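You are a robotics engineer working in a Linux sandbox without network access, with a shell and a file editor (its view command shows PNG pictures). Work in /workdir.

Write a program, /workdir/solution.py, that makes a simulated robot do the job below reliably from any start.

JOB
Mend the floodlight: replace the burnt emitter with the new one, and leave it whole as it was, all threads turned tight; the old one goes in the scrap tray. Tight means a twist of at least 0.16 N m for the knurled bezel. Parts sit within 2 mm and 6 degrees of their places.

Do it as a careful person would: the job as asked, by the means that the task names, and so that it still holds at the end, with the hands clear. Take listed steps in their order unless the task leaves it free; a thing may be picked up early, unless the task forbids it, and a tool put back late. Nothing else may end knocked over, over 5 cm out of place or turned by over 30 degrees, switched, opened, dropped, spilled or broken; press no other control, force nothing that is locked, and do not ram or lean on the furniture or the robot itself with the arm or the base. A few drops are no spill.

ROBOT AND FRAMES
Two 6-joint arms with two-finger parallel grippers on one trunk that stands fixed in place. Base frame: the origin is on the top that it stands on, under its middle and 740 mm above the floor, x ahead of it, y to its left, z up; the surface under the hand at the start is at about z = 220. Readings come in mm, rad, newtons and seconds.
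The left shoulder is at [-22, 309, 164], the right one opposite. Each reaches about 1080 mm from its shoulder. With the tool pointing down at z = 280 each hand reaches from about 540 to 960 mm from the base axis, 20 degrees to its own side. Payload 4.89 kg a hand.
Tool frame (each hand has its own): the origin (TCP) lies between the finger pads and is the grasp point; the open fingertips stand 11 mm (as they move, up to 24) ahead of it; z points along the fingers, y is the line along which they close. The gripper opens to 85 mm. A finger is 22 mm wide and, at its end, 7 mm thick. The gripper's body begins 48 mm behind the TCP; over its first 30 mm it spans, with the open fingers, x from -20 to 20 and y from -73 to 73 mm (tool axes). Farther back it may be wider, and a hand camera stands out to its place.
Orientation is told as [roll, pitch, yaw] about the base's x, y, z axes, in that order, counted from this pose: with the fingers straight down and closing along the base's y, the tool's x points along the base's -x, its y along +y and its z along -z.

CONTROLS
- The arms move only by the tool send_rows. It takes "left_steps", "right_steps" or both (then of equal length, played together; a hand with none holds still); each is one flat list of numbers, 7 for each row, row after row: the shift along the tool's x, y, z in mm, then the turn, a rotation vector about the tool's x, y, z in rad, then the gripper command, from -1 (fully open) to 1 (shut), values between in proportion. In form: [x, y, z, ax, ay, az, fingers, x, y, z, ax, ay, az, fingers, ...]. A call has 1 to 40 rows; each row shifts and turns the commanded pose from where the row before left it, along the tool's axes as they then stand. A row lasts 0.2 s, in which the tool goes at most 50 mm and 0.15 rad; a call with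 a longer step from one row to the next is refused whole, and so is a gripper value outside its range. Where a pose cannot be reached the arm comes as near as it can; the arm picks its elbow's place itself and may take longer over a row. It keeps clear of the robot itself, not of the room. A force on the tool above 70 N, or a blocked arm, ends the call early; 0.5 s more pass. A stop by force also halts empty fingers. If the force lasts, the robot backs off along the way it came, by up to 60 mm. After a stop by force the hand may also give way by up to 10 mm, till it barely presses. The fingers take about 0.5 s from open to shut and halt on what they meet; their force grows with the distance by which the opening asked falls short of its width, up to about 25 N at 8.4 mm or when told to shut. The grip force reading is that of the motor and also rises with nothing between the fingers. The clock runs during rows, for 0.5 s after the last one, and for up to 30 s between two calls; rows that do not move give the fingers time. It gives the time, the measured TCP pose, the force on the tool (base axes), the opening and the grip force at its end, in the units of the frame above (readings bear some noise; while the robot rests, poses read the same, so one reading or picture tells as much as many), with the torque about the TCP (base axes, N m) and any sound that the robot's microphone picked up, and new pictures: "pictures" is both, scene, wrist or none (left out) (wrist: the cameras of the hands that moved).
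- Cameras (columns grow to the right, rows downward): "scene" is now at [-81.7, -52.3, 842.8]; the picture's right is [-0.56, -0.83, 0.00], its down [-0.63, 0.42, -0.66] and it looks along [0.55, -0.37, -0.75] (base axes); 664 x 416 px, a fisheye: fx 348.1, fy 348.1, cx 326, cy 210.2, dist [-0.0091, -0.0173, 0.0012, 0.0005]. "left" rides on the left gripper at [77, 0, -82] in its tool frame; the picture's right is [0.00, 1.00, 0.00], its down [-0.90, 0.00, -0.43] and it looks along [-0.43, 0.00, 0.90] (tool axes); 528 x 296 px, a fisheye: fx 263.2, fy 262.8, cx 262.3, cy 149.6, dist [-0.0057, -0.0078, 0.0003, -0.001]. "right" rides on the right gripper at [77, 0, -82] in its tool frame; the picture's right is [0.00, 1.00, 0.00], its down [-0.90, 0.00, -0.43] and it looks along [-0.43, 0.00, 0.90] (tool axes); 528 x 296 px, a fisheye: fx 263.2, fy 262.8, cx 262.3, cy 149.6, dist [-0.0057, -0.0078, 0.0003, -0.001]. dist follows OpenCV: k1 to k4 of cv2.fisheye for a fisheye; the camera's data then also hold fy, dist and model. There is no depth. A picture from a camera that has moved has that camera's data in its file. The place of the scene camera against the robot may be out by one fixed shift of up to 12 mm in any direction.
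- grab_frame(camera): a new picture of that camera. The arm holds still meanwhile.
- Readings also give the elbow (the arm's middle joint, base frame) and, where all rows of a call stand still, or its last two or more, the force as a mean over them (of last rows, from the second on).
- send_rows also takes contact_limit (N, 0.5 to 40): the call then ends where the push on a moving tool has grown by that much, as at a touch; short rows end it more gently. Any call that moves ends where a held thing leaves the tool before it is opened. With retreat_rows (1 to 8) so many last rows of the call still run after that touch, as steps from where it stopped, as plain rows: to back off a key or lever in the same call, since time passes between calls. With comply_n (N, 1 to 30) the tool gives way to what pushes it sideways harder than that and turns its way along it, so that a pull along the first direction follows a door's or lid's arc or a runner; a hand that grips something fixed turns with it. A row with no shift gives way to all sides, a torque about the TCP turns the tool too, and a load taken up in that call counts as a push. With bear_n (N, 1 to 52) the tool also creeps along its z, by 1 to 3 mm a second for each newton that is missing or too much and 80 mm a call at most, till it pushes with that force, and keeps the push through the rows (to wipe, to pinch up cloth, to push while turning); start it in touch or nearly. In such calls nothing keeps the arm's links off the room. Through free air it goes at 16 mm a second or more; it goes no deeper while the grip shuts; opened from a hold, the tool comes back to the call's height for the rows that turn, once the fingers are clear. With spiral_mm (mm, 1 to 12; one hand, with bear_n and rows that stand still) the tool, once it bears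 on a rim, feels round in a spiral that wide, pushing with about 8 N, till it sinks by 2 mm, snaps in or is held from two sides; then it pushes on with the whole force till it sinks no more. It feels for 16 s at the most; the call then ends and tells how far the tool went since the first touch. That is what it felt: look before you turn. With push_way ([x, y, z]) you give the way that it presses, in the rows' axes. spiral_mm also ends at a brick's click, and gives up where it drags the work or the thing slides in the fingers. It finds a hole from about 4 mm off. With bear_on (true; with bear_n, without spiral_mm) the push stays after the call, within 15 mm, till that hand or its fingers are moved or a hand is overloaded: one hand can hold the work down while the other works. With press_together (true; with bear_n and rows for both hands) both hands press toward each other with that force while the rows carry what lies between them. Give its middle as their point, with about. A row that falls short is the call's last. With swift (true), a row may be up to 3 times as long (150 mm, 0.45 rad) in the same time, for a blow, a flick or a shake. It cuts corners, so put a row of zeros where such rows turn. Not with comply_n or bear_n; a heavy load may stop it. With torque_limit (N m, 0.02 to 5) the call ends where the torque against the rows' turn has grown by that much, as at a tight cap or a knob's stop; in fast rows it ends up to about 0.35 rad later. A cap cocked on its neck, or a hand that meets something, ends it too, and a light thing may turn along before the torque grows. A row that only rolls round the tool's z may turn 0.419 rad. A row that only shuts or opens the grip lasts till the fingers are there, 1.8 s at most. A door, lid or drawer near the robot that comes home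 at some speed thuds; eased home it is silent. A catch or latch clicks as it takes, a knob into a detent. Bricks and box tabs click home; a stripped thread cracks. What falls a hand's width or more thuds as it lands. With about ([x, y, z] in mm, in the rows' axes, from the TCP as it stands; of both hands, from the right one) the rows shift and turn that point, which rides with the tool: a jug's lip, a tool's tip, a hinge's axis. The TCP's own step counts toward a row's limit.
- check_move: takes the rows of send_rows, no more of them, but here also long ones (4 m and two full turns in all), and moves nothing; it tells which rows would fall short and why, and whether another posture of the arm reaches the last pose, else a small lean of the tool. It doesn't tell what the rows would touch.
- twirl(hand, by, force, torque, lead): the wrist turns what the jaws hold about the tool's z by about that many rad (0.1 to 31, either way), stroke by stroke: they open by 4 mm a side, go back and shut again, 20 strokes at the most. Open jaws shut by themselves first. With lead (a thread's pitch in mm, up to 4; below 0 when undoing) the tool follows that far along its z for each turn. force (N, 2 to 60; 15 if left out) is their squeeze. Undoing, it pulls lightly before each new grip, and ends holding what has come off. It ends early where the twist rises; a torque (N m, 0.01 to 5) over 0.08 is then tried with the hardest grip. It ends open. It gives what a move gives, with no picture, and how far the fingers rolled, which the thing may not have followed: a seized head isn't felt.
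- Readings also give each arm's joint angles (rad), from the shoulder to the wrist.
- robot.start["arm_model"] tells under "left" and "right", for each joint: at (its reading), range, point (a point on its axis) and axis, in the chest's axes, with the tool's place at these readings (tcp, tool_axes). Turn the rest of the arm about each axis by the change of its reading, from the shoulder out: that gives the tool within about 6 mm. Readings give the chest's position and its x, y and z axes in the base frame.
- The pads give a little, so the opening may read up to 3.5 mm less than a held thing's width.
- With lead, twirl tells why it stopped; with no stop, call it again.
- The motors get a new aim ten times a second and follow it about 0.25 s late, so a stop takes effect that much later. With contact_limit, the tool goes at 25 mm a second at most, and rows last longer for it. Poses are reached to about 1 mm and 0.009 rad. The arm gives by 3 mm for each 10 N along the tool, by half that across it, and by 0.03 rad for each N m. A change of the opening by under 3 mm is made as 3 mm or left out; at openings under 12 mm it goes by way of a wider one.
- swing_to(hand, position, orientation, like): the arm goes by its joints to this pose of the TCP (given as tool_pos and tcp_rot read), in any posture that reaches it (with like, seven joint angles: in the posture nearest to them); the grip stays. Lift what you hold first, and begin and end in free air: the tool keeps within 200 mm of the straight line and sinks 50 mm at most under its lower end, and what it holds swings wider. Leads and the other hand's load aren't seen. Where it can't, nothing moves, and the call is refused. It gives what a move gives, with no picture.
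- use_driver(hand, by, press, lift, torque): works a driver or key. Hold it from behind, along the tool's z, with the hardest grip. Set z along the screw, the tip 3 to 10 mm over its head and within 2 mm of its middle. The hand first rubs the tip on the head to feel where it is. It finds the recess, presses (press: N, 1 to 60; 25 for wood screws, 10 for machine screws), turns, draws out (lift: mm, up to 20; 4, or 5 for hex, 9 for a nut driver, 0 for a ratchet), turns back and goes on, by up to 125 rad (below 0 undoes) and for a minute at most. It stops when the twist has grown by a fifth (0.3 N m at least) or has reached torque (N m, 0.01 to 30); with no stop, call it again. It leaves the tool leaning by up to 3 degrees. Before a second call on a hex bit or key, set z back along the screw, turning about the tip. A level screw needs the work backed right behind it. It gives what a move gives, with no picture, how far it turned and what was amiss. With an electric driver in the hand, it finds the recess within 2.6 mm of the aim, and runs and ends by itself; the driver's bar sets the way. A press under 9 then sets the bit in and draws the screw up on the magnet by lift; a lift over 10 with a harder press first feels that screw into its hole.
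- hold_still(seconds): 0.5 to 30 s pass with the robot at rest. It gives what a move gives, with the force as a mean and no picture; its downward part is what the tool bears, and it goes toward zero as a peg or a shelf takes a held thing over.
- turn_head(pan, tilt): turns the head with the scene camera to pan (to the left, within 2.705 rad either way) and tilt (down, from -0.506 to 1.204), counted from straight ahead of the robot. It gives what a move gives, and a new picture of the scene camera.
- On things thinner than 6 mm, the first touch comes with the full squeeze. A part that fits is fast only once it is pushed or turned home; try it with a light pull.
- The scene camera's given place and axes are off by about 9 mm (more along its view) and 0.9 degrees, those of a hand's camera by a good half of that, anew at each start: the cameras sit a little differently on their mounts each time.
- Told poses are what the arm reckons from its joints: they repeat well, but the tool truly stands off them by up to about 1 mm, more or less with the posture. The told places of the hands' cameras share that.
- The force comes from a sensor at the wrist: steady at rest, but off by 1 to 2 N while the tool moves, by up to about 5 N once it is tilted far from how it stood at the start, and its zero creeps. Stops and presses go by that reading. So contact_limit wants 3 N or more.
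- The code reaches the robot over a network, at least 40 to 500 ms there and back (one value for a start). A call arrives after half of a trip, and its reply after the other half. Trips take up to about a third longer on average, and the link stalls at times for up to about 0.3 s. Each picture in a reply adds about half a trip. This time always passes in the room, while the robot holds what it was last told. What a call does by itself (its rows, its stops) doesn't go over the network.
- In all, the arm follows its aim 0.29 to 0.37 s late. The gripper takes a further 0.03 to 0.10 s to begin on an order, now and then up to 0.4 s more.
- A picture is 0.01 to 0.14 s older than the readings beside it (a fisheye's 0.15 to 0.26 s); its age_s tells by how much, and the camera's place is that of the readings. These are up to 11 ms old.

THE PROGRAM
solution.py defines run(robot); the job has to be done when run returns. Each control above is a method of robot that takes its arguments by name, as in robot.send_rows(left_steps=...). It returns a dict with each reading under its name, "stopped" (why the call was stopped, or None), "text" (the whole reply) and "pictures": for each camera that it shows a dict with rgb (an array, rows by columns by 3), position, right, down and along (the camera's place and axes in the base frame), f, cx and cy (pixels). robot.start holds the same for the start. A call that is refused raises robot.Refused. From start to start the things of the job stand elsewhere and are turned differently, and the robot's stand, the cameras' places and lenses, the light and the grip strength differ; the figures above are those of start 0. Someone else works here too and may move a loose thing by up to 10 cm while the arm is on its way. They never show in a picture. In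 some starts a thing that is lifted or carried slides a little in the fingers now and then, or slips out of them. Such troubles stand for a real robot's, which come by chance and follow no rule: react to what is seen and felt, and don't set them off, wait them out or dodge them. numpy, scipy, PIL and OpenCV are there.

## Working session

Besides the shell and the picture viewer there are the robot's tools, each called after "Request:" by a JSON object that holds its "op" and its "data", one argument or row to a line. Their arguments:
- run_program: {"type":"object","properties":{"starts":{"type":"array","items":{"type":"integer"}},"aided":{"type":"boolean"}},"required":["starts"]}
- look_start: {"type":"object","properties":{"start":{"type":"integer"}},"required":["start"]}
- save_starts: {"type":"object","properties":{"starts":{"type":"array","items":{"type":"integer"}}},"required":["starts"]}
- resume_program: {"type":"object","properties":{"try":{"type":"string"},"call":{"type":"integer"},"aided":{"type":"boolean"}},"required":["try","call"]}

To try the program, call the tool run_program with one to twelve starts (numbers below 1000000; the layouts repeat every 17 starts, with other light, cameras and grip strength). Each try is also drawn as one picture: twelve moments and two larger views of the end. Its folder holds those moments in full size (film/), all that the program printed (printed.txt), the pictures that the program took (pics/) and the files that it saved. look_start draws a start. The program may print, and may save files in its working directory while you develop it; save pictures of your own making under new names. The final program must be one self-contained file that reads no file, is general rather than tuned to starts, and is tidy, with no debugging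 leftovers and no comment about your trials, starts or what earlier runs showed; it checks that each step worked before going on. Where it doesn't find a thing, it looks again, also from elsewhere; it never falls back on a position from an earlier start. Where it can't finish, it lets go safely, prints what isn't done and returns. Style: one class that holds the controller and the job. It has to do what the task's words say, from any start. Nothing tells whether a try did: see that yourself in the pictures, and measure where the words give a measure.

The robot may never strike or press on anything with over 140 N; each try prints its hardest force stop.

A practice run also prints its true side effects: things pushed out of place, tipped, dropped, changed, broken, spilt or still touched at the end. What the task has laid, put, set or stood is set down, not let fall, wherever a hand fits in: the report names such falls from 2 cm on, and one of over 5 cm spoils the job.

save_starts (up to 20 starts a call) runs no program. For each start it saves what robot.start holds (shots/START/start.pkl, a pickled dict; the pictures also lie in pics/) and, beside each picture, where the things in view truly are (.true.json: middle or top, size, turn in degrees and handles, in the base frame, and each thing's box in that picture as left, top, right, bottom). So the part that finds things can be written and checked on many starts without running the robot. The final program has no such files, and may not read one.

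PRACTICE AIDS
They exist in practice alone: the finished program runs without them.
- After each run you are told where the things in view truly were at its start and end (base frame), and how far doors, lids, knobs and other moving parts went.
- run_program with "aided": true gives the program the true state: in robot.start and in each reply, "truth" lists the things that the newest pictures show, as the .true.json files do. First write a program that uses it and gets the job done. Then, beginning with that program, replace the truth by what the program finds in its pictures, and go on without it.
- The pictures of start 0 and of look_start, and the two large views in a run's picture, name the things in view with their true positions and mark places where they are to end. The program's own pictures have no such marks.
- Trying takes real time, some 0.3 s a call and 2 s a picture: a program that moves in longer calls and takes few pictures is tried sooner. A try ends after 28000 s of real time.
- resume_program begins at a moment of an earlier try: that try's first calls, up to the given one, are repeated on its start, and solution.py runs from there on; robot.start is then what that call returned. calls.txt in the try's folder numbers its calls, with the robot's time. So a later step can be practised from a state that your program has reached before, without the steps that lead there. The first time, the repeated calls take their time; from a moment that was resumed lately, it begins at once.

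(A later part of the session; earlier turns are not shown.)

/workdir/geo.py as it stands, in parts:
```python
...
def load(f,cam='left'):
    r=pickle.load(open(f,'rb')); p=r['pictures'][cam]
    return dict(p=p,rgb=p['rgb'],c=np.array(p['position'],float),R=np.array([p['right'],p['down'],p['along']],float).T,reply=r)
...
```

View /workdir/v/a.png

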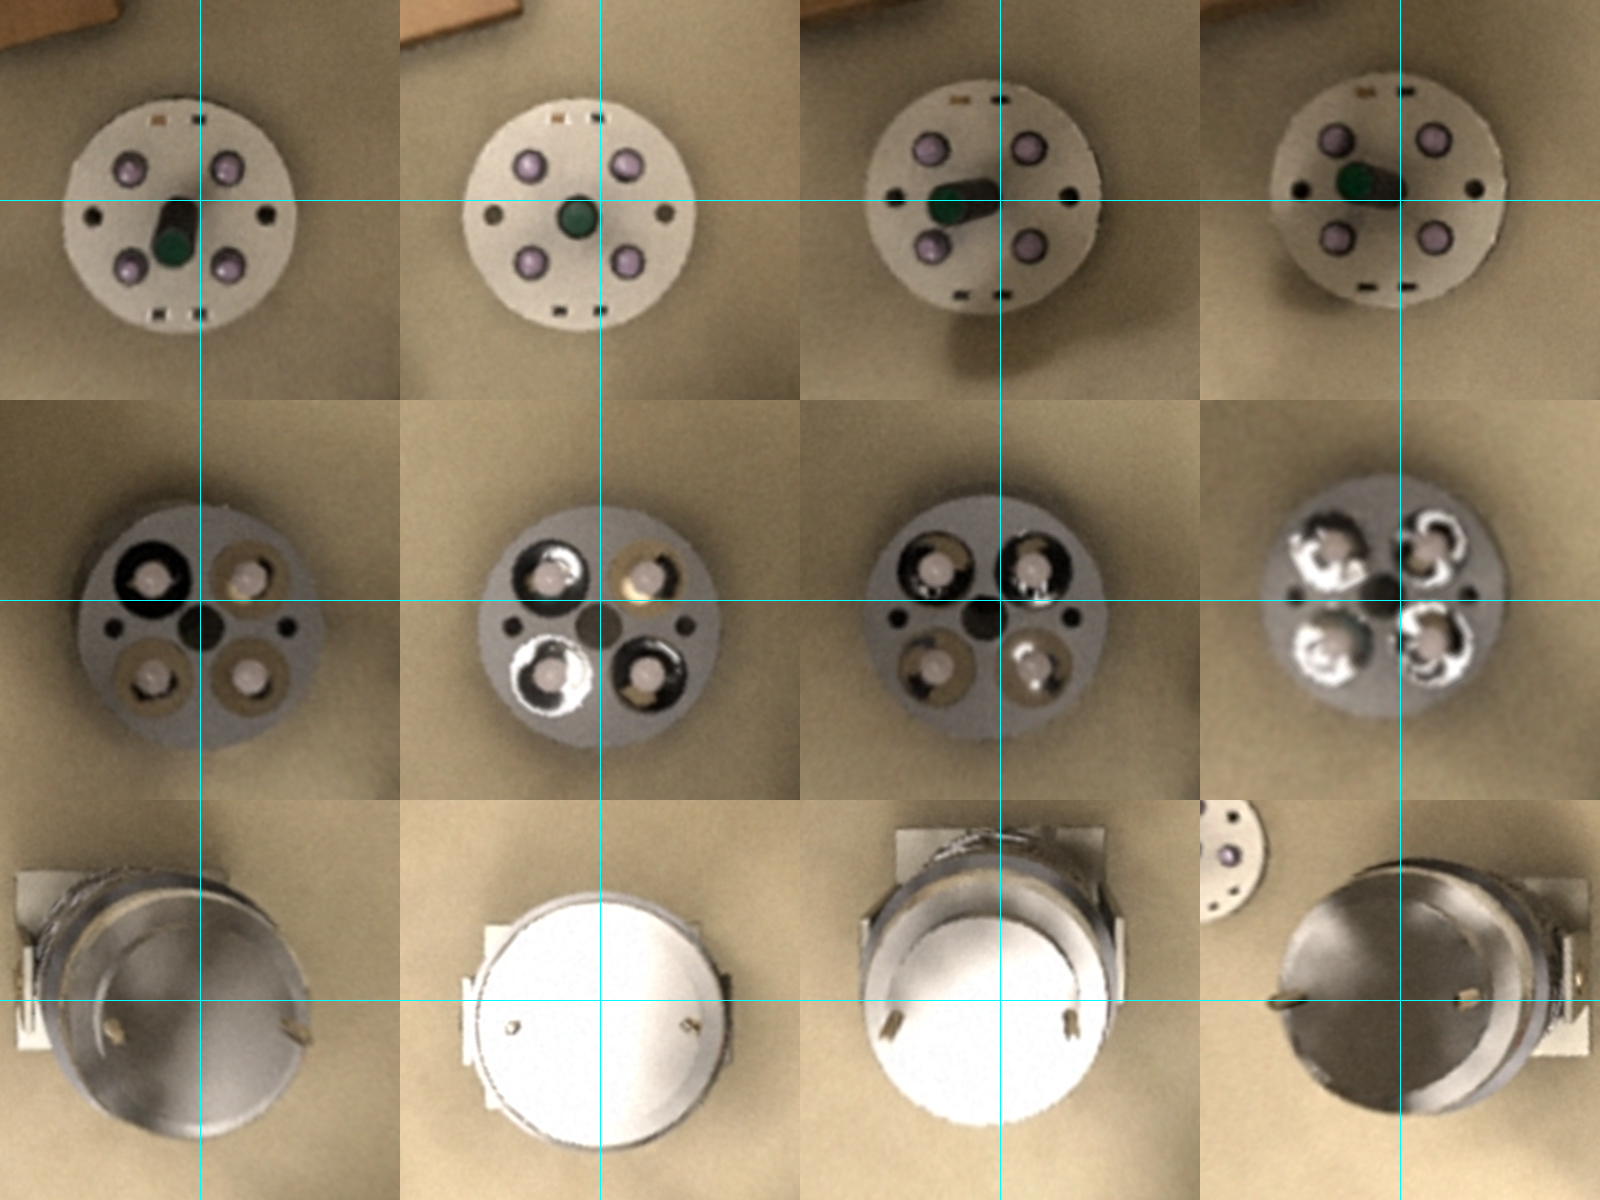

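```bash
cd /workdir; ls; cat base_dev.py; cat geo.py; cat mont.py crop.py last.sh summ.py; ls runs
```

```text
base_dev.py
crop.py
geo.py
last.sh
mont.py
pics
runs
shots
solution.py
start0
summ.py
v
import numpy as np, cv2, pickle
from scipy.spatial.transform import Rotation as Rot
R0=np.diag([-1.,1.,-1.])
def rpy(r,p,y): return Rot.from_euler('xyz',[r,p,y]).as_matrix()@R0
class Dev:
    def __init__(s,robot):
        s.r=robot; s.last=robot.start; s.grip={'left':-1.,'right':-1.}; s.n=0; s.log=[]
    def pose(s,h):
        return np.array(s.last[h+'_tool_pos'],float), rpy(*s.last[h+'_tcp_rot'])
    def show(s,tag,h):
        l=s.last
        print(tag,l[h+'_tool_pos'],'yaw',l[h+'_tcp_rot'][2],'F',l[h+'_force'],'Tz',l[h+'_wrist_torque'][2],'w',l[h+'_width'],l['stopped'] or '')
        extra=[x for x in l['text'].split('\n') if not x.startswith(('left_','right_','chest','head','clock')) and 'joints allow' not in x]
        extra=[x for x in extra if not x.startswith('stopped')]
        if extra: print('    ',extra)
    def rows(s,h,p,R,step=40,ang=0.13,g=None):
        p0,Ra=s.pose(h)
        if R is None: R=Ra
        g=s.grip[h] if g is None else g
        rv=Rot.from_matrix(Ra.T@R).as_rotvec()
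        n=int(max(1,np.ceil(np.linalg.norm(p-p0)/step),np.ceil(np.linalg.norm(rv)/ang)))
        out=[];Rc=Ra
        for i in range(n):
            out.append(list(Rc.T@((p-p0)/n))+list(rv/n)+[g]); Rc=Rc@Rot.from_rotvec(rv/n).as_matrix()
        return out
    def go(s,h,p,R=None,step=40,ang=0.13,tag='go',**kw):
        rows=s.rows(h,np.array(p,float),R,step,ang)
        for i in range(0,len(rows),40):
            s.last=s.r.send_rows(**{h+'_steps':[float(x) for r in rows[i:i+40] for x in r]},**kw)
            if s.last['stopped']: break
        s.show(tag,h); return s.last
    def send(s,h,rows,tag='rows',**kw):
        s.last=s.r.send_rows(**{h+'_steps':[float(x) for r in rows for x in r]},**kw); s.show(tag,h); return s.last
    def fingers(s,h,g,n=1):
        s.grip[h]=g
        return s.send(h,[[0,0,0,0,0,0,g]]*n,tag='grip')
    def width(s,h,w,n=1): return s.fingers(h,1-2*w/85,n)
    def pic(s,c,name):
        r=s.r.grab_frame(camera=c); p=r['pictures'][c]
        pickle.dump({k:v for k,v in r.items()},open(f'{name}.pkl','wb'))
        cv2.imwrite(f'{name}.png',p['rgb'][...,::-1])
        return p
    def look(s,h,target,dist,R,name):
        cam=R@np.array([77,0,-82.]); al=R@np.array([-.43,0,.903])
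        p=np.array(target)-al*dist-cam
        s.go(h,p,R,tag=name); return s.pic(h,name)
    def truth(s,cam='scene',names=('floodlight housing','knurled bezel','lens plate','burnt emitter','emitter')):
        r=s.r.grab_frame(camera=cam)
        t=r.get('truth')
        if isinstance(t,dict): t=t.get('things',t)
        out={}
        for x in t:
            if x['name'] in names:
                out[x['name']]=x
        print('      T',' | '.join(f"{n.split()[0][:5]} {[int(v) for v in x['centre']]} y{x['yaw']:.0f} t{x['tilt']}" for n,x in out.items()))
        return out
    def wrench(s,h,n=8,tag='wrench',**kw):
        F=[];T=[]
        for i in range(n):
            s.last=s.r.send_rows(**{h+'_steps':[0,0,0,0,0,0,s.grip[h]]*3},**kw)
            F.append(s.last[h+'_force']);T.append(s.last[h+'_wrist_torque'])
        print(tag,'F',np.round(np.mean(F,0),2),np.round(np.std(F,0),2),'T',np.round(np.mean(T,0),3),np.round(np.std(T,0),3),'z',s.last[h+'_tool_pos'][2])
        return np.mean(F,0),np.mean(T,0)
    def path(s,h,poses,step=40,ang=0.13,tag='path',**kw):
        keep=s.last; rows=[]
        p0,Ra=s.pose(h)
        for p,R in poses:
            p=np.array(p,float)
            rv=Rot.from_matrix(Ra.T@R).as_rotvec()
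            n=int(max(1,np.ceil(np.linalg.norm(p-p0)/step),np.ceil(np.linalg.norm(rv)/ang)))
            for i in range(n):
                rows.append(list(Ra.T@((p-p0)/n))+list(rv/n)+[s.grip[h]]); Ra=Ra@Rot.from_rotvec(rv/n).as_matrix()
            p0=p
        for i in range(0,len(rows),40):
            s.last=s.r.send_rows(**{h+'_steps':[float(x) for r in rows[i:i+40] for x in r]},**kw)
            if s.last['stopped']: break
        s.show(tag,h)
    def park(s):
        p,R=s.pose('left')
        s.path('left',[([p[0],p[1],380],R),([330,150,380],R)])
        p,R=s.pose('right')
        B=np.array([60,-420.]); a0=np.arctan2(p[1]-B[1],p[0]-B[0])
        poses=[([p[0],p[1],max(p[2],400)],R)]
        for a in np.linspace(a0,3.0,16):
            poses.append(([B[0]+270*np.cos(a),B[1]+270*np.sin(a),450],rpy(0,0,a-a0)))
        s.path('right',poses)
        print(s.last['right_joint angles'])
    def bezel_off(d,P,spot):
        h='left'
        R=rpy(0,0,-4.0)
        d.path(h,[([280,-50,250],rpy(0,0,-2)),(P+[0,0,140],R)])
        d.width(h,43)
        d.go(h,P+[0,0,115],R)
        g=d.grip[h]
        d.send(h,[[0,0,0,0,0,0,g]]*10,bear_n=45,bear_on=True)
        d.send(h,[[0,0,0,0,0,-0.06,g]]*12,bear_n=45,bear_on=True)
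        d.send(h,[[0,0,-10,0,0,0,g]]*3)
        d.go(h,P+[0,0,125],R)
        d.width(h,72)
        for i in range(12):
            z=82+0.6*i
            d.go(h,P+[0,0,z],R,ang=0.14)
            d.fingers(h,1)
            d.send(h,[[0,0,0,0,0,-0.2618,1]]*10,bear_n=5)
            if i>=5:
                d.send(h,[[0,0,-2,0,0,0,1]]*4+[[0,0,0,0,0,0,1]]*2)
                if d.last[h+'_force'][2]>-2.5: break
                d.send(h,[[0,0,2,0,0,0,1]]*3)
            d.width(h,72)
        R=rpy(0,0,-1.57)
        d.path(h,[(P+[0,0,140],R),([*spot,140],R),([*spot,40],R)])
        d.go(h,[*spot,18],R,contact_limit=4)
        d.width(h,72)
        d.go(h,[*spot,140],R); d.fingers(h,-1)
import numpy as np, cv2, pickle
from scipy.spatial.transform import Rotation as Rot
def load(f,cam='left'):
    r=pickle.load(open(f,'rb')); p=r['pictures'][cam]
    return dict(p=p,rgb=p['rgb'],c=np.array(p['position'],float),R=np.array([p['right'],p['down'],p['along']],float).T,reply=r)
def project(v,X,delta=np.zeros(6)):
    R=v['R']@Rot.from_rotvec(delta[3:]).as_matrix(); c=v['c']+v['R']@delta[:3]
    q=(X-c)@R; p=v['p']; r=np.hypot(q[...,0],q[...,1])+1e-9; t=np.arctan2(r,q[...,2]); k=p['dist']
    td=t*(1+k[0]*t**2+k[1]*t**4+k[2]*t**6+k[3]*t**8)
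    return np.stack([p['f']*td*q[...,0]/r+p['cx'],p['fy']*td*q[...,1]/r+p['cy']],-1)
def rect(v,C,half=32,s=0.125,delta=np.zeros(6),yaw=0):
    g=np.arange(-half,half,s); a,b=np.meshgrid(g,-g)
    X=np.stack([C[0]+a*np.cos(yaw)-b*np.sin(yaw),C[1]+a*np.sin(yaw)+b*np.cos(yaw),0*a+C[2]],-1)
    uv=project(v,X,delta).astype(np.float32)
    return cv2.remap(v['rgb'],uv[...,0],uv[...,1],cv2.INTER_CUBIC)
import sys,cv2,numpy as np
out=sys.argv[1]; cols=int(sys.argv[2]); sc=float(sys.argv[3]); rot=False
fs=sys.argv[4:]
if fs[0]=='-r': rot=True; fs=fs[1:]
ims=[]
for f in fs:
    im=cv2.imread(f)
    if rot: im=im[::-1,::-1].copy()
    im=cv2.resize(im,None,fx=sc,fy=sc,interpolation=cv2.INTER_CUBIC if sc>=1 else cv2.INTER_AREA)
    cv2.putText(im,'/'.join(f.split('/')[-3:])[-40:],(4,14),0,.45,(0,255,255),1)
    ims.append(im)
H=max(i.shape[0] for i in ims);W=max(i.shape[1] for i in ims)
ims=[np.pad(i,((0,H-i.shape[0]),(0,W-i.shape[1]),(0,0))) for i in ims]
while len(ims)%cols: ims.append(ims[0]*0)
cv2.imwrite(out,np.vstack([np.hstack(ims[i:i+cols]) for i in range(0,len(ims),cols)]))
import sys,cv2,numpy as np
out=sys.argv[1]; cols=int(sys.argv[2]); sc=float(sys.argv[3]); x0,y0,x1,y1=map(int,sys.argv[4].split(','))
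ims=[]
for f in sys.argv[5:]:
    im=cv2.imread(f)[y0:y1,x0:x1]
    im=cv2.resize(im,None,fx=sc,fy=sc,interpolation=cv2.INTER_CUBIC)
    cv2.putText(im,'/'.join(f.replace('//','/').split('/')[-2:])[-40:],(4,14),0,.45,(0,255,255),1)
    ims.append(im)
while len(ims)%cols: ims.append(ims[0]*0)
cv2.imwrite(out,np.vstack([np.hstack(ims[i:i+cols]) for i in range(0,len(ims),cols)]))
#!/bin/bash
d=$(ls -d runs/*/ | tail -${1:-1} | head -1); echo $d; grep -v "joints allow a turn about the tool's z of: \[[-0-9., ]*\]\"\]$" $d/printed.txt | cut -c1-${2:-260}
import json,pickle,numpy as np,cv2
for s in range(17):
    d=pickle.load(open(f'shots/{s}/start.pkl','rb'))
    print('---',s,'L',d['left_tool_pos'],'R',d['right_tool_pos'],'head',d['head pan, tilt'],'cam',d['pictures']['scene']['position'], d['pictures']['scene']['f'],d['pictures']['left']['f'], 'sh',d['arm_model']['left']['point'][0],d['arm_model']['right']['point'][0],d['chest position'])
    seen={}
    for c in ['scene','left','right']:
        for t in json.load(open(f'shots/{s}/pics/000_{c}.true.json'))['things']:
            if 'drawer' in t['name'] and 'top' not in t['name']: continue
            p=t.get('centre',t.get('top'))
            seen[(t['name'],tuple(p))]=t
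    for (n,p),t in sorted(seen.items()):
        print('   ',n,p,t.get('size'),t.get('yaw'),t.get('tilt'),t.get('foot_top_z'))
ims=[pickle.load(open(f'shots/{s}/start.pkl','rb'))['pictures']['scene']['rgb'] for s in range(17)]
for k in range(3):
    sub=ims[k*6:k*6+6]
    while len(sub)<6: sub.append(sub[0]*0)
    m=np.vstack([np.hstack(sub[i:i+2]) for i in (0,2,4)])
    cv2.imwrite(f'v/m{k}.png',m[...,::-1])
002_start1
003_start1
004_start11
005_start11
006_start11
007_start11
008_start11
008_start3
009_start11
009_start3
010_start3
011_start3
012_start3
013_start3
014_start3
015_start3
016_start3
017_start3
018_start3
019_start10
019_start11
019_start14
020_start10
021_start14
```

```bash
cd /workdir; ls runs/021_start14 runs/013_start3 runs/003_start1 | head -150; python3 -c "
import pickle
r=pickle.load(open('runs/021_start14/pins0.pkl','rb'))
print({k:v for k,v in r.items() if k not in ('pictures','truth')})
p=r['pictures']['left']; print({k:v for k,v in p.items() if k!='rgb'})
print(r['truth'])
"
```

```text
runs/003_start1:
bl0.pkl
bl0.png
calls.txt
em0.pkl
em0.png
film
film.png
fl0.pkl
fl0.png
fl1.pkl
fl1.png
leaf0.pkl
leaf0.png
leaf1.pkl
leaf1.png
leaf2.pkl
leaf2.png
leaf3.pkl
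leaf3.png
leaf4.pkl
leaf4.png
leaf5.pkl
leaf5.png
pics
printed.txt
solution.py

runs/013_start3:
calls.txt
film
film.png
hb.pkl
hb.png
hl.pkl
hl.png
ho.pkl
ho.png
lens0.pkl
lens0.png
lens1.pkl
lens1.png
lens2.pkl
lens2.png
lens3.pkl
lens3.png
new0.pkl
new0.png
new1.pkl
new1.png
old0.pkl
old0.png
old1.pkl
old1.png
old2.pkl
old2.png
old3.pkl
old3.png
pics
pins0.pkl
pins0.png
pins1.pkl
pins1.png
pins2.pkl
pins2.png
pins3.pkl
pins3.png
printed.txt
solution.py

runs/021_start14:
bezT0.pkl
bezT0.png
bezT1.pkl
bezT1.png
bezT2.pkl
bezT2.png
bezT3.pkl
bezT3.png
bezT4.pkl
bezT4.png
bezT5.pkl
bezT5.png
calls.txt
film
film.png
ho0.pkl
ho0.png
ho1.pkl
ho1.png
ho2.pkl
ho2.png
ho3.pkl
ho3.png
lensT0.pkl
lensT0.png
lensT1.pkl
lensT1.png
lensT2.pkl
lensT2.png
lensT3.pkl
lensT3.png
lensT4.pkl
lensT4.png
lensT5.pkl
lensT5.png
new0.pkl
new0.png
new1.pkl
new1.png
new2.pkl
new2.png
new3.pkl
new3.png
new4.pkl
new4.png
new5.pkl
new5.png
old0.pkl
old0.png
old1.pkl
old1.png
old2.pkl
old2.png
old3.pkl
old3.png
old4.pkl
old4.png
old5.pkl
old5.png
pics
pins0.pkl
pins0.png
pins1.pkl
pins1.png
pins2.pkl
pins2.png
pins3.pkl
pins3.png
pins4.pkl
pins4.png
pins5.pkl
pins5.png
printed.txt
solution.py
{'stopped': None, 'text': 'taken', 'taken': ''}
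{'position': array([ 195.5, -142.4,  186.7]), 'right': array([ 1.0e+00, -1.8e-03, -7.0e-04]), 'down': array([-0.0013, -0.9052,  0.4248]), 'along': array([-0.0014, -0.4248, -0.9053]), 'f': 263.2, 'cx': 262.3, 'cy': 149.6, 'fy': 262.8, 'dist': array([-0.0057, -0.0078,  0.0003, -0.001 ]), 'model': 'fisheye', 'age_s': 0.212}
[{'name': 'floodlight housing', 'centre': [197.0, -195.0, 39.0], 'size': [66.0, 58.0, 78.0], 'yaw': -51.0, 'tilt': 0, 'foot_top_z': [0.0, 78.0]}, {'name': 'emitter', 'centre': [168.0, -101.0, 8.0], 'size': [46.0, 46.0, 15.0], 'yaw': -15.0, 'tilt': 0, 'foot_top_z': [0.0, 15.0]}, {'name': 'lens plate', 'centre': [241.0, 189.0, 6.0], 'size': [48.0, 48.0, 11.0], 'yaw': -51.0, 'tilt': 0, 'foot_top_z': [0.0, 11.0]}, {'name': 'knurled bezel', 'centre': [240.0, 97.0, 16.0], 'size': [60.0, 60.0, 32.0], 'yaw': 79.0, 'tilt': 0, 'foot_top_z': [0.0, 32.0]}, {'name': 'burnt emitter', 'centre': [267.0, -407.0, 12.0], 'size': [46.0, 46.0, 15.0], 'yaw': -50.0, 'tilt': 0, 'foot_top_z': [4.0, 19.0]}, {'name': 'flood scrap', 'top': [268.0, -406.0, 4.0], 'size': [124.0, 94.0], 'yaw': -61.0}, {'name': 'ribbed block', 'centre': [248.0, -30.0, 8.0], 'size': [60.0, 60.0, 16.0], 'yaw': -90.0, 'tilt': 0, 'foot_top_z': [0.0, 16.0]}, {'name': 'ribbed block', 'centre': [138.0, -30.0, 8.0], 'size': [60.0, 60.0, 16.0], 'yaw': -90.0, 'tilt': 0, 'foot_top_z': [0.0, 16.0]}, {'name': 'scrap tray', 'centre': [268.0, -406.0, 14.0], 'size': [130.0, 100.0, 28.0], 'yaw': -61.0, 'tilt': 0, 'foot_top_z': [0.0, 28.0]}, {'name': 'white keypad', 'centre': [28.0, -105.0, 8.0], 'size': [42.0, 88.0, 16.0], 'yaw': -89.0, 'tilt': 0, 'foot_top_z': [0.0, 16.0]}, {'name': 'leaflet', 'centre': [467.0, -206.0, 133.0], 'size': [420.0, 193.0, 265.0], 'yaw': -91.0, 'tilt': 0, 'foot_top_z': [0.0, 265.0]}]
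```

```bash
cd /workdir; python3 mont.py v/a.png 3 1 runs/021_start14/{lensT0,lensT1,bezT0,bezT1,old0,old1,pins0,pins1,new0,new1,ho0,ho2}.png
```

```text
(no output)
```

View /workdir/v/a.png

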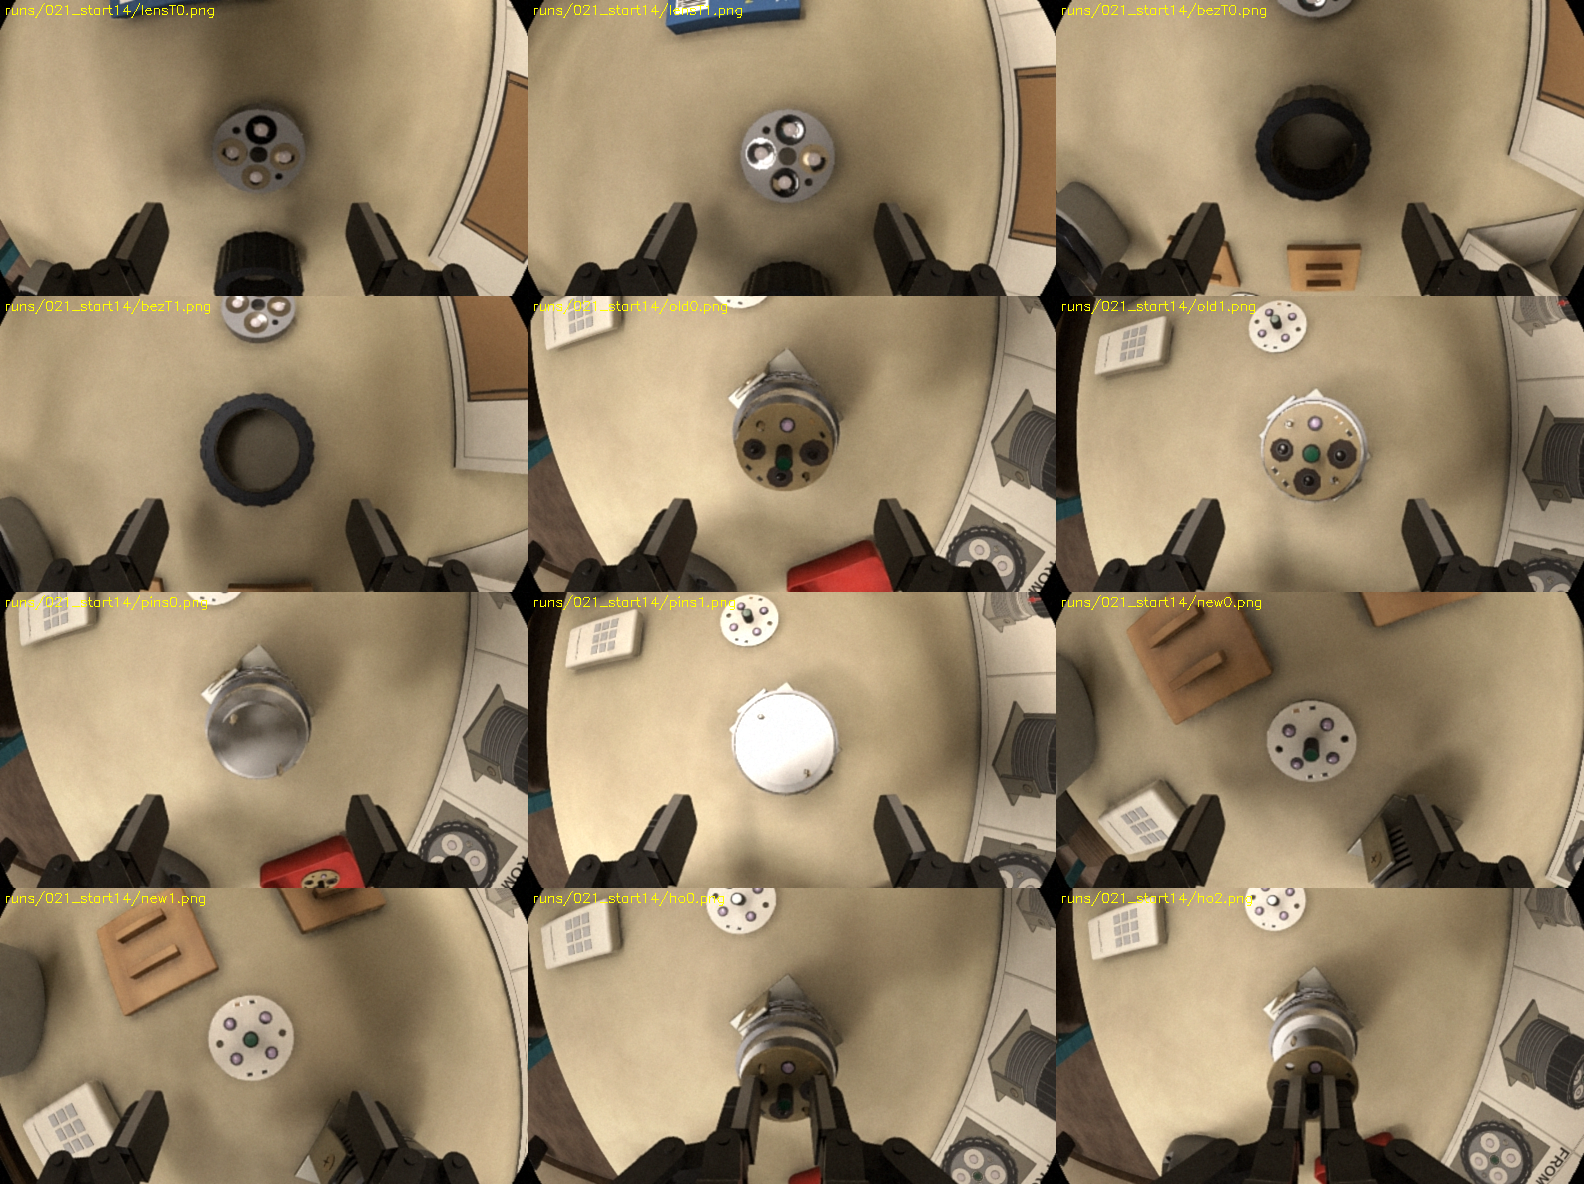

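```bash
cd /workdir; python3 mont.py v/a.png 3 1 runs/003_start1/{fl0,fl1,bl0,leaf0,leaf1,leaf2,leaf3,leaf4,leaf5}.png; python3 summ.py | grep -E "^---|floodlight|emitter|tray|block" | cut -c1-110 | awk '{printf "%s\n",$0}' | grep -v burnt | head -120
```

```text
--- 0 L [472.2, -48.2, 298.2] R [301.4, -774.6, 265.1] head [-0.59, 0.855] cam [-81.7 -52.3 842.8] 348.1 263.2
    emitter (129.0, 37.0, 13.0) [46.0, 46.0, 15.0] 113.0 14 [-1.0, 26.0]
    floodlight housing (126.0, -208.0, 39.0) [66.0, 58.0, 78.0] -70.0 0 [0.0, 78.0]
    ribbed block (164.0, -4.0, 8.0) [60.0, 60.0, 16.0] -90.0 0 [0.0, 16.0]
    ribbed block (248.0, -30.0, 8.0) [60.0, 60.0, 16.0] -90.0 0 [0.0, 16.0]
--- 1 L [473.7, -31.0, 291.9] R [436.9, -571.1, 313.1] head [-0.258, 1.201] cam [-97.3 -16.6 815.1] 348.1 263.
    emitter (95.0, -179.0, 8.0) [46.0, 46.0, 15.0] -178.0 0 [0.0, 15.0]
    floodlight housing (232.0, -243.0, 39.0) [66.0, 58.0, 78.0] -96.0 0 [0.0, 78.0]
    ribbed block (138.0, -30.0, 8.0) [60.0, 60.0, 16.0] -90.0 0 [0.0, 16.0]
    ribbed block (248.0, -30.0, 8.0) [60.0, 60.0, 16.0] -90.0 0 [0.0, 16.0]
    scrap tray (220.0, -392.0, 14.0) [130.0, 100.0, 28.0] -83.0 0 [0.0, 28.0]
--- 2 L [387.5, -25.2, 344.7] R [444.2, -615.0, 372.3] head [-1.379, 1.201] cam [-147.6  -63.7  815.1] 348.1 2
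    emitter (141.0, -277.0, 8.0) [46.0, 46.0, 15.0] -3.0 0 [0.0, 15.0]
    floodlight housing (158.0, -124.0, 39.0) [66.0, 58.0, 78.0] -47.0 0 [0.0, 78.0]
    ribbed block (138.0, -30.0, 8.0) [60.0, 60.0, 16.0] -90.0 0 [0.0, 16.0]
    ribbed block (248.0, -30.0, 8.0) [60.0, 60.0, 16.0] -90.0 0 [0.0, 16.0]
--- 3 L [387.6, -25.6, 353.8] R [412.3, -475.7, 362.3] head [-0.792, 1.185] cam [-113.4  -47.2  816. ] 348.1 2
    emitter (185.0, -282.0, 8.0) [46.0, 46.0, 15.0] -73.0 0 [0.0, 15.0]
    floodlight housing (177.0, -162.0, 39.0) [66.0, 58.0, 78.0] -89.0 0 [0.0, 78.0]
    ribbed block (138.0, -30.0, 8.0) [60.0, 60.0, 16.0] -90.0 0 [0.0, 16.0]
    ribbed block (248.0, -30.0, 8.0) [60.0, 60.0, 16.0] -90.0 0 [0.0, 16.0]
    scrap tray (246.0, -416.0, 14.0) [130.0, 100.0, 28.0] -87.0 0 [0.0, 28.0]
--- 4 L [383.3, -62.3, 319.8] R [449.9, -471.2, 264.3] head [-0.232, 1.028] cam [-81.5 -18.5 827.6] 348.1 263.
    emitter (202.0, -16.0, 12.0) [46.0, 46.0, 15.0] 119.0 11 [-1.0, 24.0]
    floodlight housing (147.0, -195.0, 39.0) [66.0, 58.0, 78.0] -135.0 0 [0.0, 78.0]
    ribbed block (138.0, -30.0, 8.0) [60.0, 60.0, 16.0] -90.0 0 [0.0, 16.0]
    ribbed block (245.0, 25.0, 8.0) [60.0, 60.0, 16.0] -75.0 0 [0.0, 16.0]
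    scrap tray (284.0, -414.0, 14.0) [130.0, 100.0, 28.0] -90.0 0 [0.0, 28.0]
--- 5 L [386.6, -37.3, 326.7] R [407.4, -519.9, 342.1] head [-0.082, 1.058] cam [-82.2  -6.4 825.3] 348.1 263.
    emitter (221.0, -53.0, 16.0) [46.0, 46.0, 15.0] 27.0 24 [-3.0, 35.0]
    floodlight housing (129.0, -122.0, 39.0) [66.0, 58.0, 78.0] -77.0 0 [0.0, 78.0]
    ribbed block (138.0, -30.0, 8.0) [60.0, 60.0, 16.0] -90.0 0 [0.0, 16.0]
    ribbed block (234.0, -17.0, 8.0) [60.0, 60.0, 16.0] -76.0 0 [0.0, 16.0]
    scrap tray (283.0, -250.0, 14.0) [130.0, 100.0, 28.0] -86.0 0 [0.0, 28.0]
--- 6 L [468.0, -80.5, 330.7] R [252.7, -294.9, 301.0] head [-0.771, 1.201] cam [-113.4  -45.2  815.1] 348.1 2
    emitter (115.0, -169.0, 8.0) [46.0, 46.0, 15.0] -126.0 0 [0.0, 15.0]
    floodlight housing (168.0, -324.0, 39.0) [66.0, 58.0, 78.0] -80.0 0 [0.0, 78.0]
    ribbed block (138.0, -30.0, 8.0) [60.0, 60.0, 16.0] -90.0 0 [0.0, 16.0]
    ribbed block (248.0, -30.0, 8.0) [60.0, 60.0, 16.0] -90.0 0 [0.0, 16.0]
    scrap tray (286.0, -308.0, 14.0) [130.0, 100.0, 28.0] -89.0 0 [0.0, 28.0]
--- 7 L [446.6, 339.2, 346.1] R [544.1, -136.7, 338.5] head [0.412, 1.171] cam [-97.9  27.1 817. ] 348.1 263.2
    emitter (144.0, -114.0, 12.0) [46.0, 46.0, 15.0] -169.0 12 [-1.0, 26.0]
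    floodlight housing (67.0, 105.0, 39.0) [66.0, 58.0, 78.0] -113.0 0 [0.0, 78.0]
--- 8 L [388.0, -28.0, 367.8] R [490.3, -580.4, 343.8] head [-0.3, 1.201] cam [-98.  -19.1 815.1] 348.1 263.2 
    emitter (83.0, -286.0, 8.0) [46.0, 46.0, 15.0] -108.0 0 [0.0, 15.0]
    floodlight housing (160.0, -125.0, 39.0) [66.0, 58.0, 78.0] -43.0 0 [0.0, 78.0]
    ribbed block (138.0, -30.0, 8.0) [60.0, 60.0, 16.0] -90.0 0 [0.0, 16.0]
    ribbed block (248.0, -30.0, 8.0) [60.0, 60.0, 16.0] -90.0 0 [0.0, 16.0]
--- 9 L [470.8, -61.5, 273.2] R [314.9, -787.6, 293.4] head [-0.888, 0.892] cam [-102.3  -71.   839.4] 348.1 2
    emitter (179.0, 52.0, 8.0) [46.0, 46.0, 15.0] 89.0 0 [0.0, 15.0]
    floodlight housing (183.0, -237.0, 39.0) [66.0, 58.0, 78.0] -126.0 0 [0.0, 78.0]
    ribbed block (145.0, 1.0, 8.0) [60.0, 60.0, 16.0] -96.0 0 [0.0, 16.0]
    ribbed block (248.0, -30.0, 8.0) [60.0, 60.0, 16.0] -90.0 0 [0.0, 16.0]
--- 10 L [384.0, -59.2, 335.2] R [449.7, -670.8, 322.2] head [-0.45, 1.201] cam [-101.5  -28.2  815.1] 348.1 2
    emitter (195.0, -117.0, 8.0) [46.0, 46.0, 15.0] 40.0 0 [0.0, 15.0]
    floodlight housing (224.0, -222.0, 39.0) [66.0, 58.0, 78.0] -148.0 0 [0.0, 78.0]
    ribbed block (138.0, -30.0, 8.0) [60.0, 60.0, 16.0] -90.0 0 [0.0, 16.0]
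    ribbed block (248.0, -30.0, 8.0) [60.0, 60.0, 16.0] -90.0 0 [0.0, 16.0]
--- 11 L [474.4, -12.6, 315.7] R [463.2, -530.2, 290.2] head [-0.068, 0.913] cam [-70.3  -6.1 837.4] 348.1 263
    emitter (156.0, -301.0, 8.0) [46.0, 46.0, 15.0] 16.0 0 [0.0, 15.0]
    floodlight housing (186.0, -135.0, 39.0) [66.0, 58.0, 78.0] -92.0 0 [0.0, 78.0]
    ribbed block (248.0, -30.0, 8.0) [60.0, 60.0, 16.0] -90.0 0 [0.0, 16.0]
    scrap tray (280.0, -317.0, 14.0) [130.0, 100.0, 28.0] -74.0 0 [0.0, 28.0]
--- 12 L [384.7, -51.8, 297.6] R [445.3, -558.7, 306.4] head [0.058, 1.201] cam [-95.2   3.8 815.1] 348.1 263.
    emitter (145.0, -69.0, 13.0) [46.0, 46.0, 15.0] -57.0 14 [-2.0, 28.0]
    floodlight housing (167.0, -182.0, 39.0) [66.0, 58.0, 78.0] -168.0 0 [0.0, 78.0]
    ribbed block (131.0, -23.0, 8.0) [60.0, 60.0, 16.0] -101.0 0 [0.0, 16.0]
    ribbed block (248.0, -30.0, 8.0) [60.0, 60.0, 16.0] -90.0 0 [0.0, 16.0]
    scrap tray (251.0, -368.0, 14.0) [130.0, 100.0, 28.0] -90.0 0 [0.0, 28.0]
--- 13 L [387.2, -27.1, 293.7] R [498.9, -169.7, 272.0] head [-0.497, 1.201] cam [-103.   -31.   815.1] 348.1 
    emitter (213.0, -90.0, 8.0) [46.0, 46.0, 15.0] 154.0 0 [0.0, 15.0]
    floodlight housing (134.0, -245.0, 39.0) [66.0, 58.0, 78.0] -43.0 0 [0.0, 78.0]
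    ribbed block (169.0, -122.0, 8.0) [60.0, 60.0, 16.0] -53.0 0 [0.0, 16.0]
    ribbed block (257.0, -55.0, 8.0) [60.0, 60.0, 16.0] -53.0 0 [0.0, 16.0]
    scrap tray (274.0, -371.0, 14.0) [130.0, 100.0, 28.0] -91.0 0 [0.0, 28.0]
--- 14 L [472.7, -43.2, 307.2] R [484.6, -611.1, 351.0] head [-0.379, 1.049] cam [-86.7 -29.2 826. ] 348.1 263
    emitter (168.0, -101.0, 8.0) [46.0, 46.0, 15.0] -15.0 0 [0.0, 15.0]
    floodlight housing (199.0, -193.0, 39.0) [66.0, 58.0, 78.0] -71.0 0 [0.0, 78.0]
    ribbed block (248.0, -30.0, 8.0) [60.0, 60.0, 16.0] -90.0 0 [0.0, 16.0]
--- 15 L [384.8, -50.5, 338.1] R [403.0, -504.3, 357.2] head [-0.588, 1.201] cam [-106.   -35.9  815. ] 348.1 
    emitter (142.0, 34.0, 12.0) [46.0, 46.0, 15.0] -179.0 13 [-2.0, 26.0]
    floodlight housing (160.0, -122.0, 39.0) [66.0, 58.0, 78.0] -24.0 0 [0.0, 78.0]
    ribbed block (138.0, -21.0, 8.0) [60.0, 60.0, 16.0] -57.0 0 [0.0, 16.0]
    ribbed block (248.0, -30.0, 8.0) [60.0, 60.0, 16.0] -90.0 0 [0.0, 16.0]
    scrap tray (225.0, -304.0, 14.0) [130.0, 100.0, 28.0] -65.0 0 [0.0, 28.0]
--- 16 L [384.7, -52.5, 327.9] R [405.5, -451.6, 309.2] head [-0.305, 1.185] cam [-96.8 -19.9 816. ] 348.1 263
    emitter (115.0, -54.0, 13.0) [46.0, 46.0, 15.0] -86.0 14 [-1.0, 27.0]
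    floodlight housing (179.0, -170.0, 39.0) [66.0, 58.0, 78.0] -145.0 0 [0.0, 78.0]
    ribbed block (121.0, -10.0, 8.0) [60.0, 60.0, 16.0] -75.0 0 [0.0, 16.0]
    ribbed block (248.0, -30.0, 8.0) [60.0, 60.0, 16.0] -90.0 0 [0.0, 16.0]
    scrap tray (230.0, -401.0, 14.0) [130.0, 100.0, 28.0] -87.0 0 [0.0, 28.0]
```

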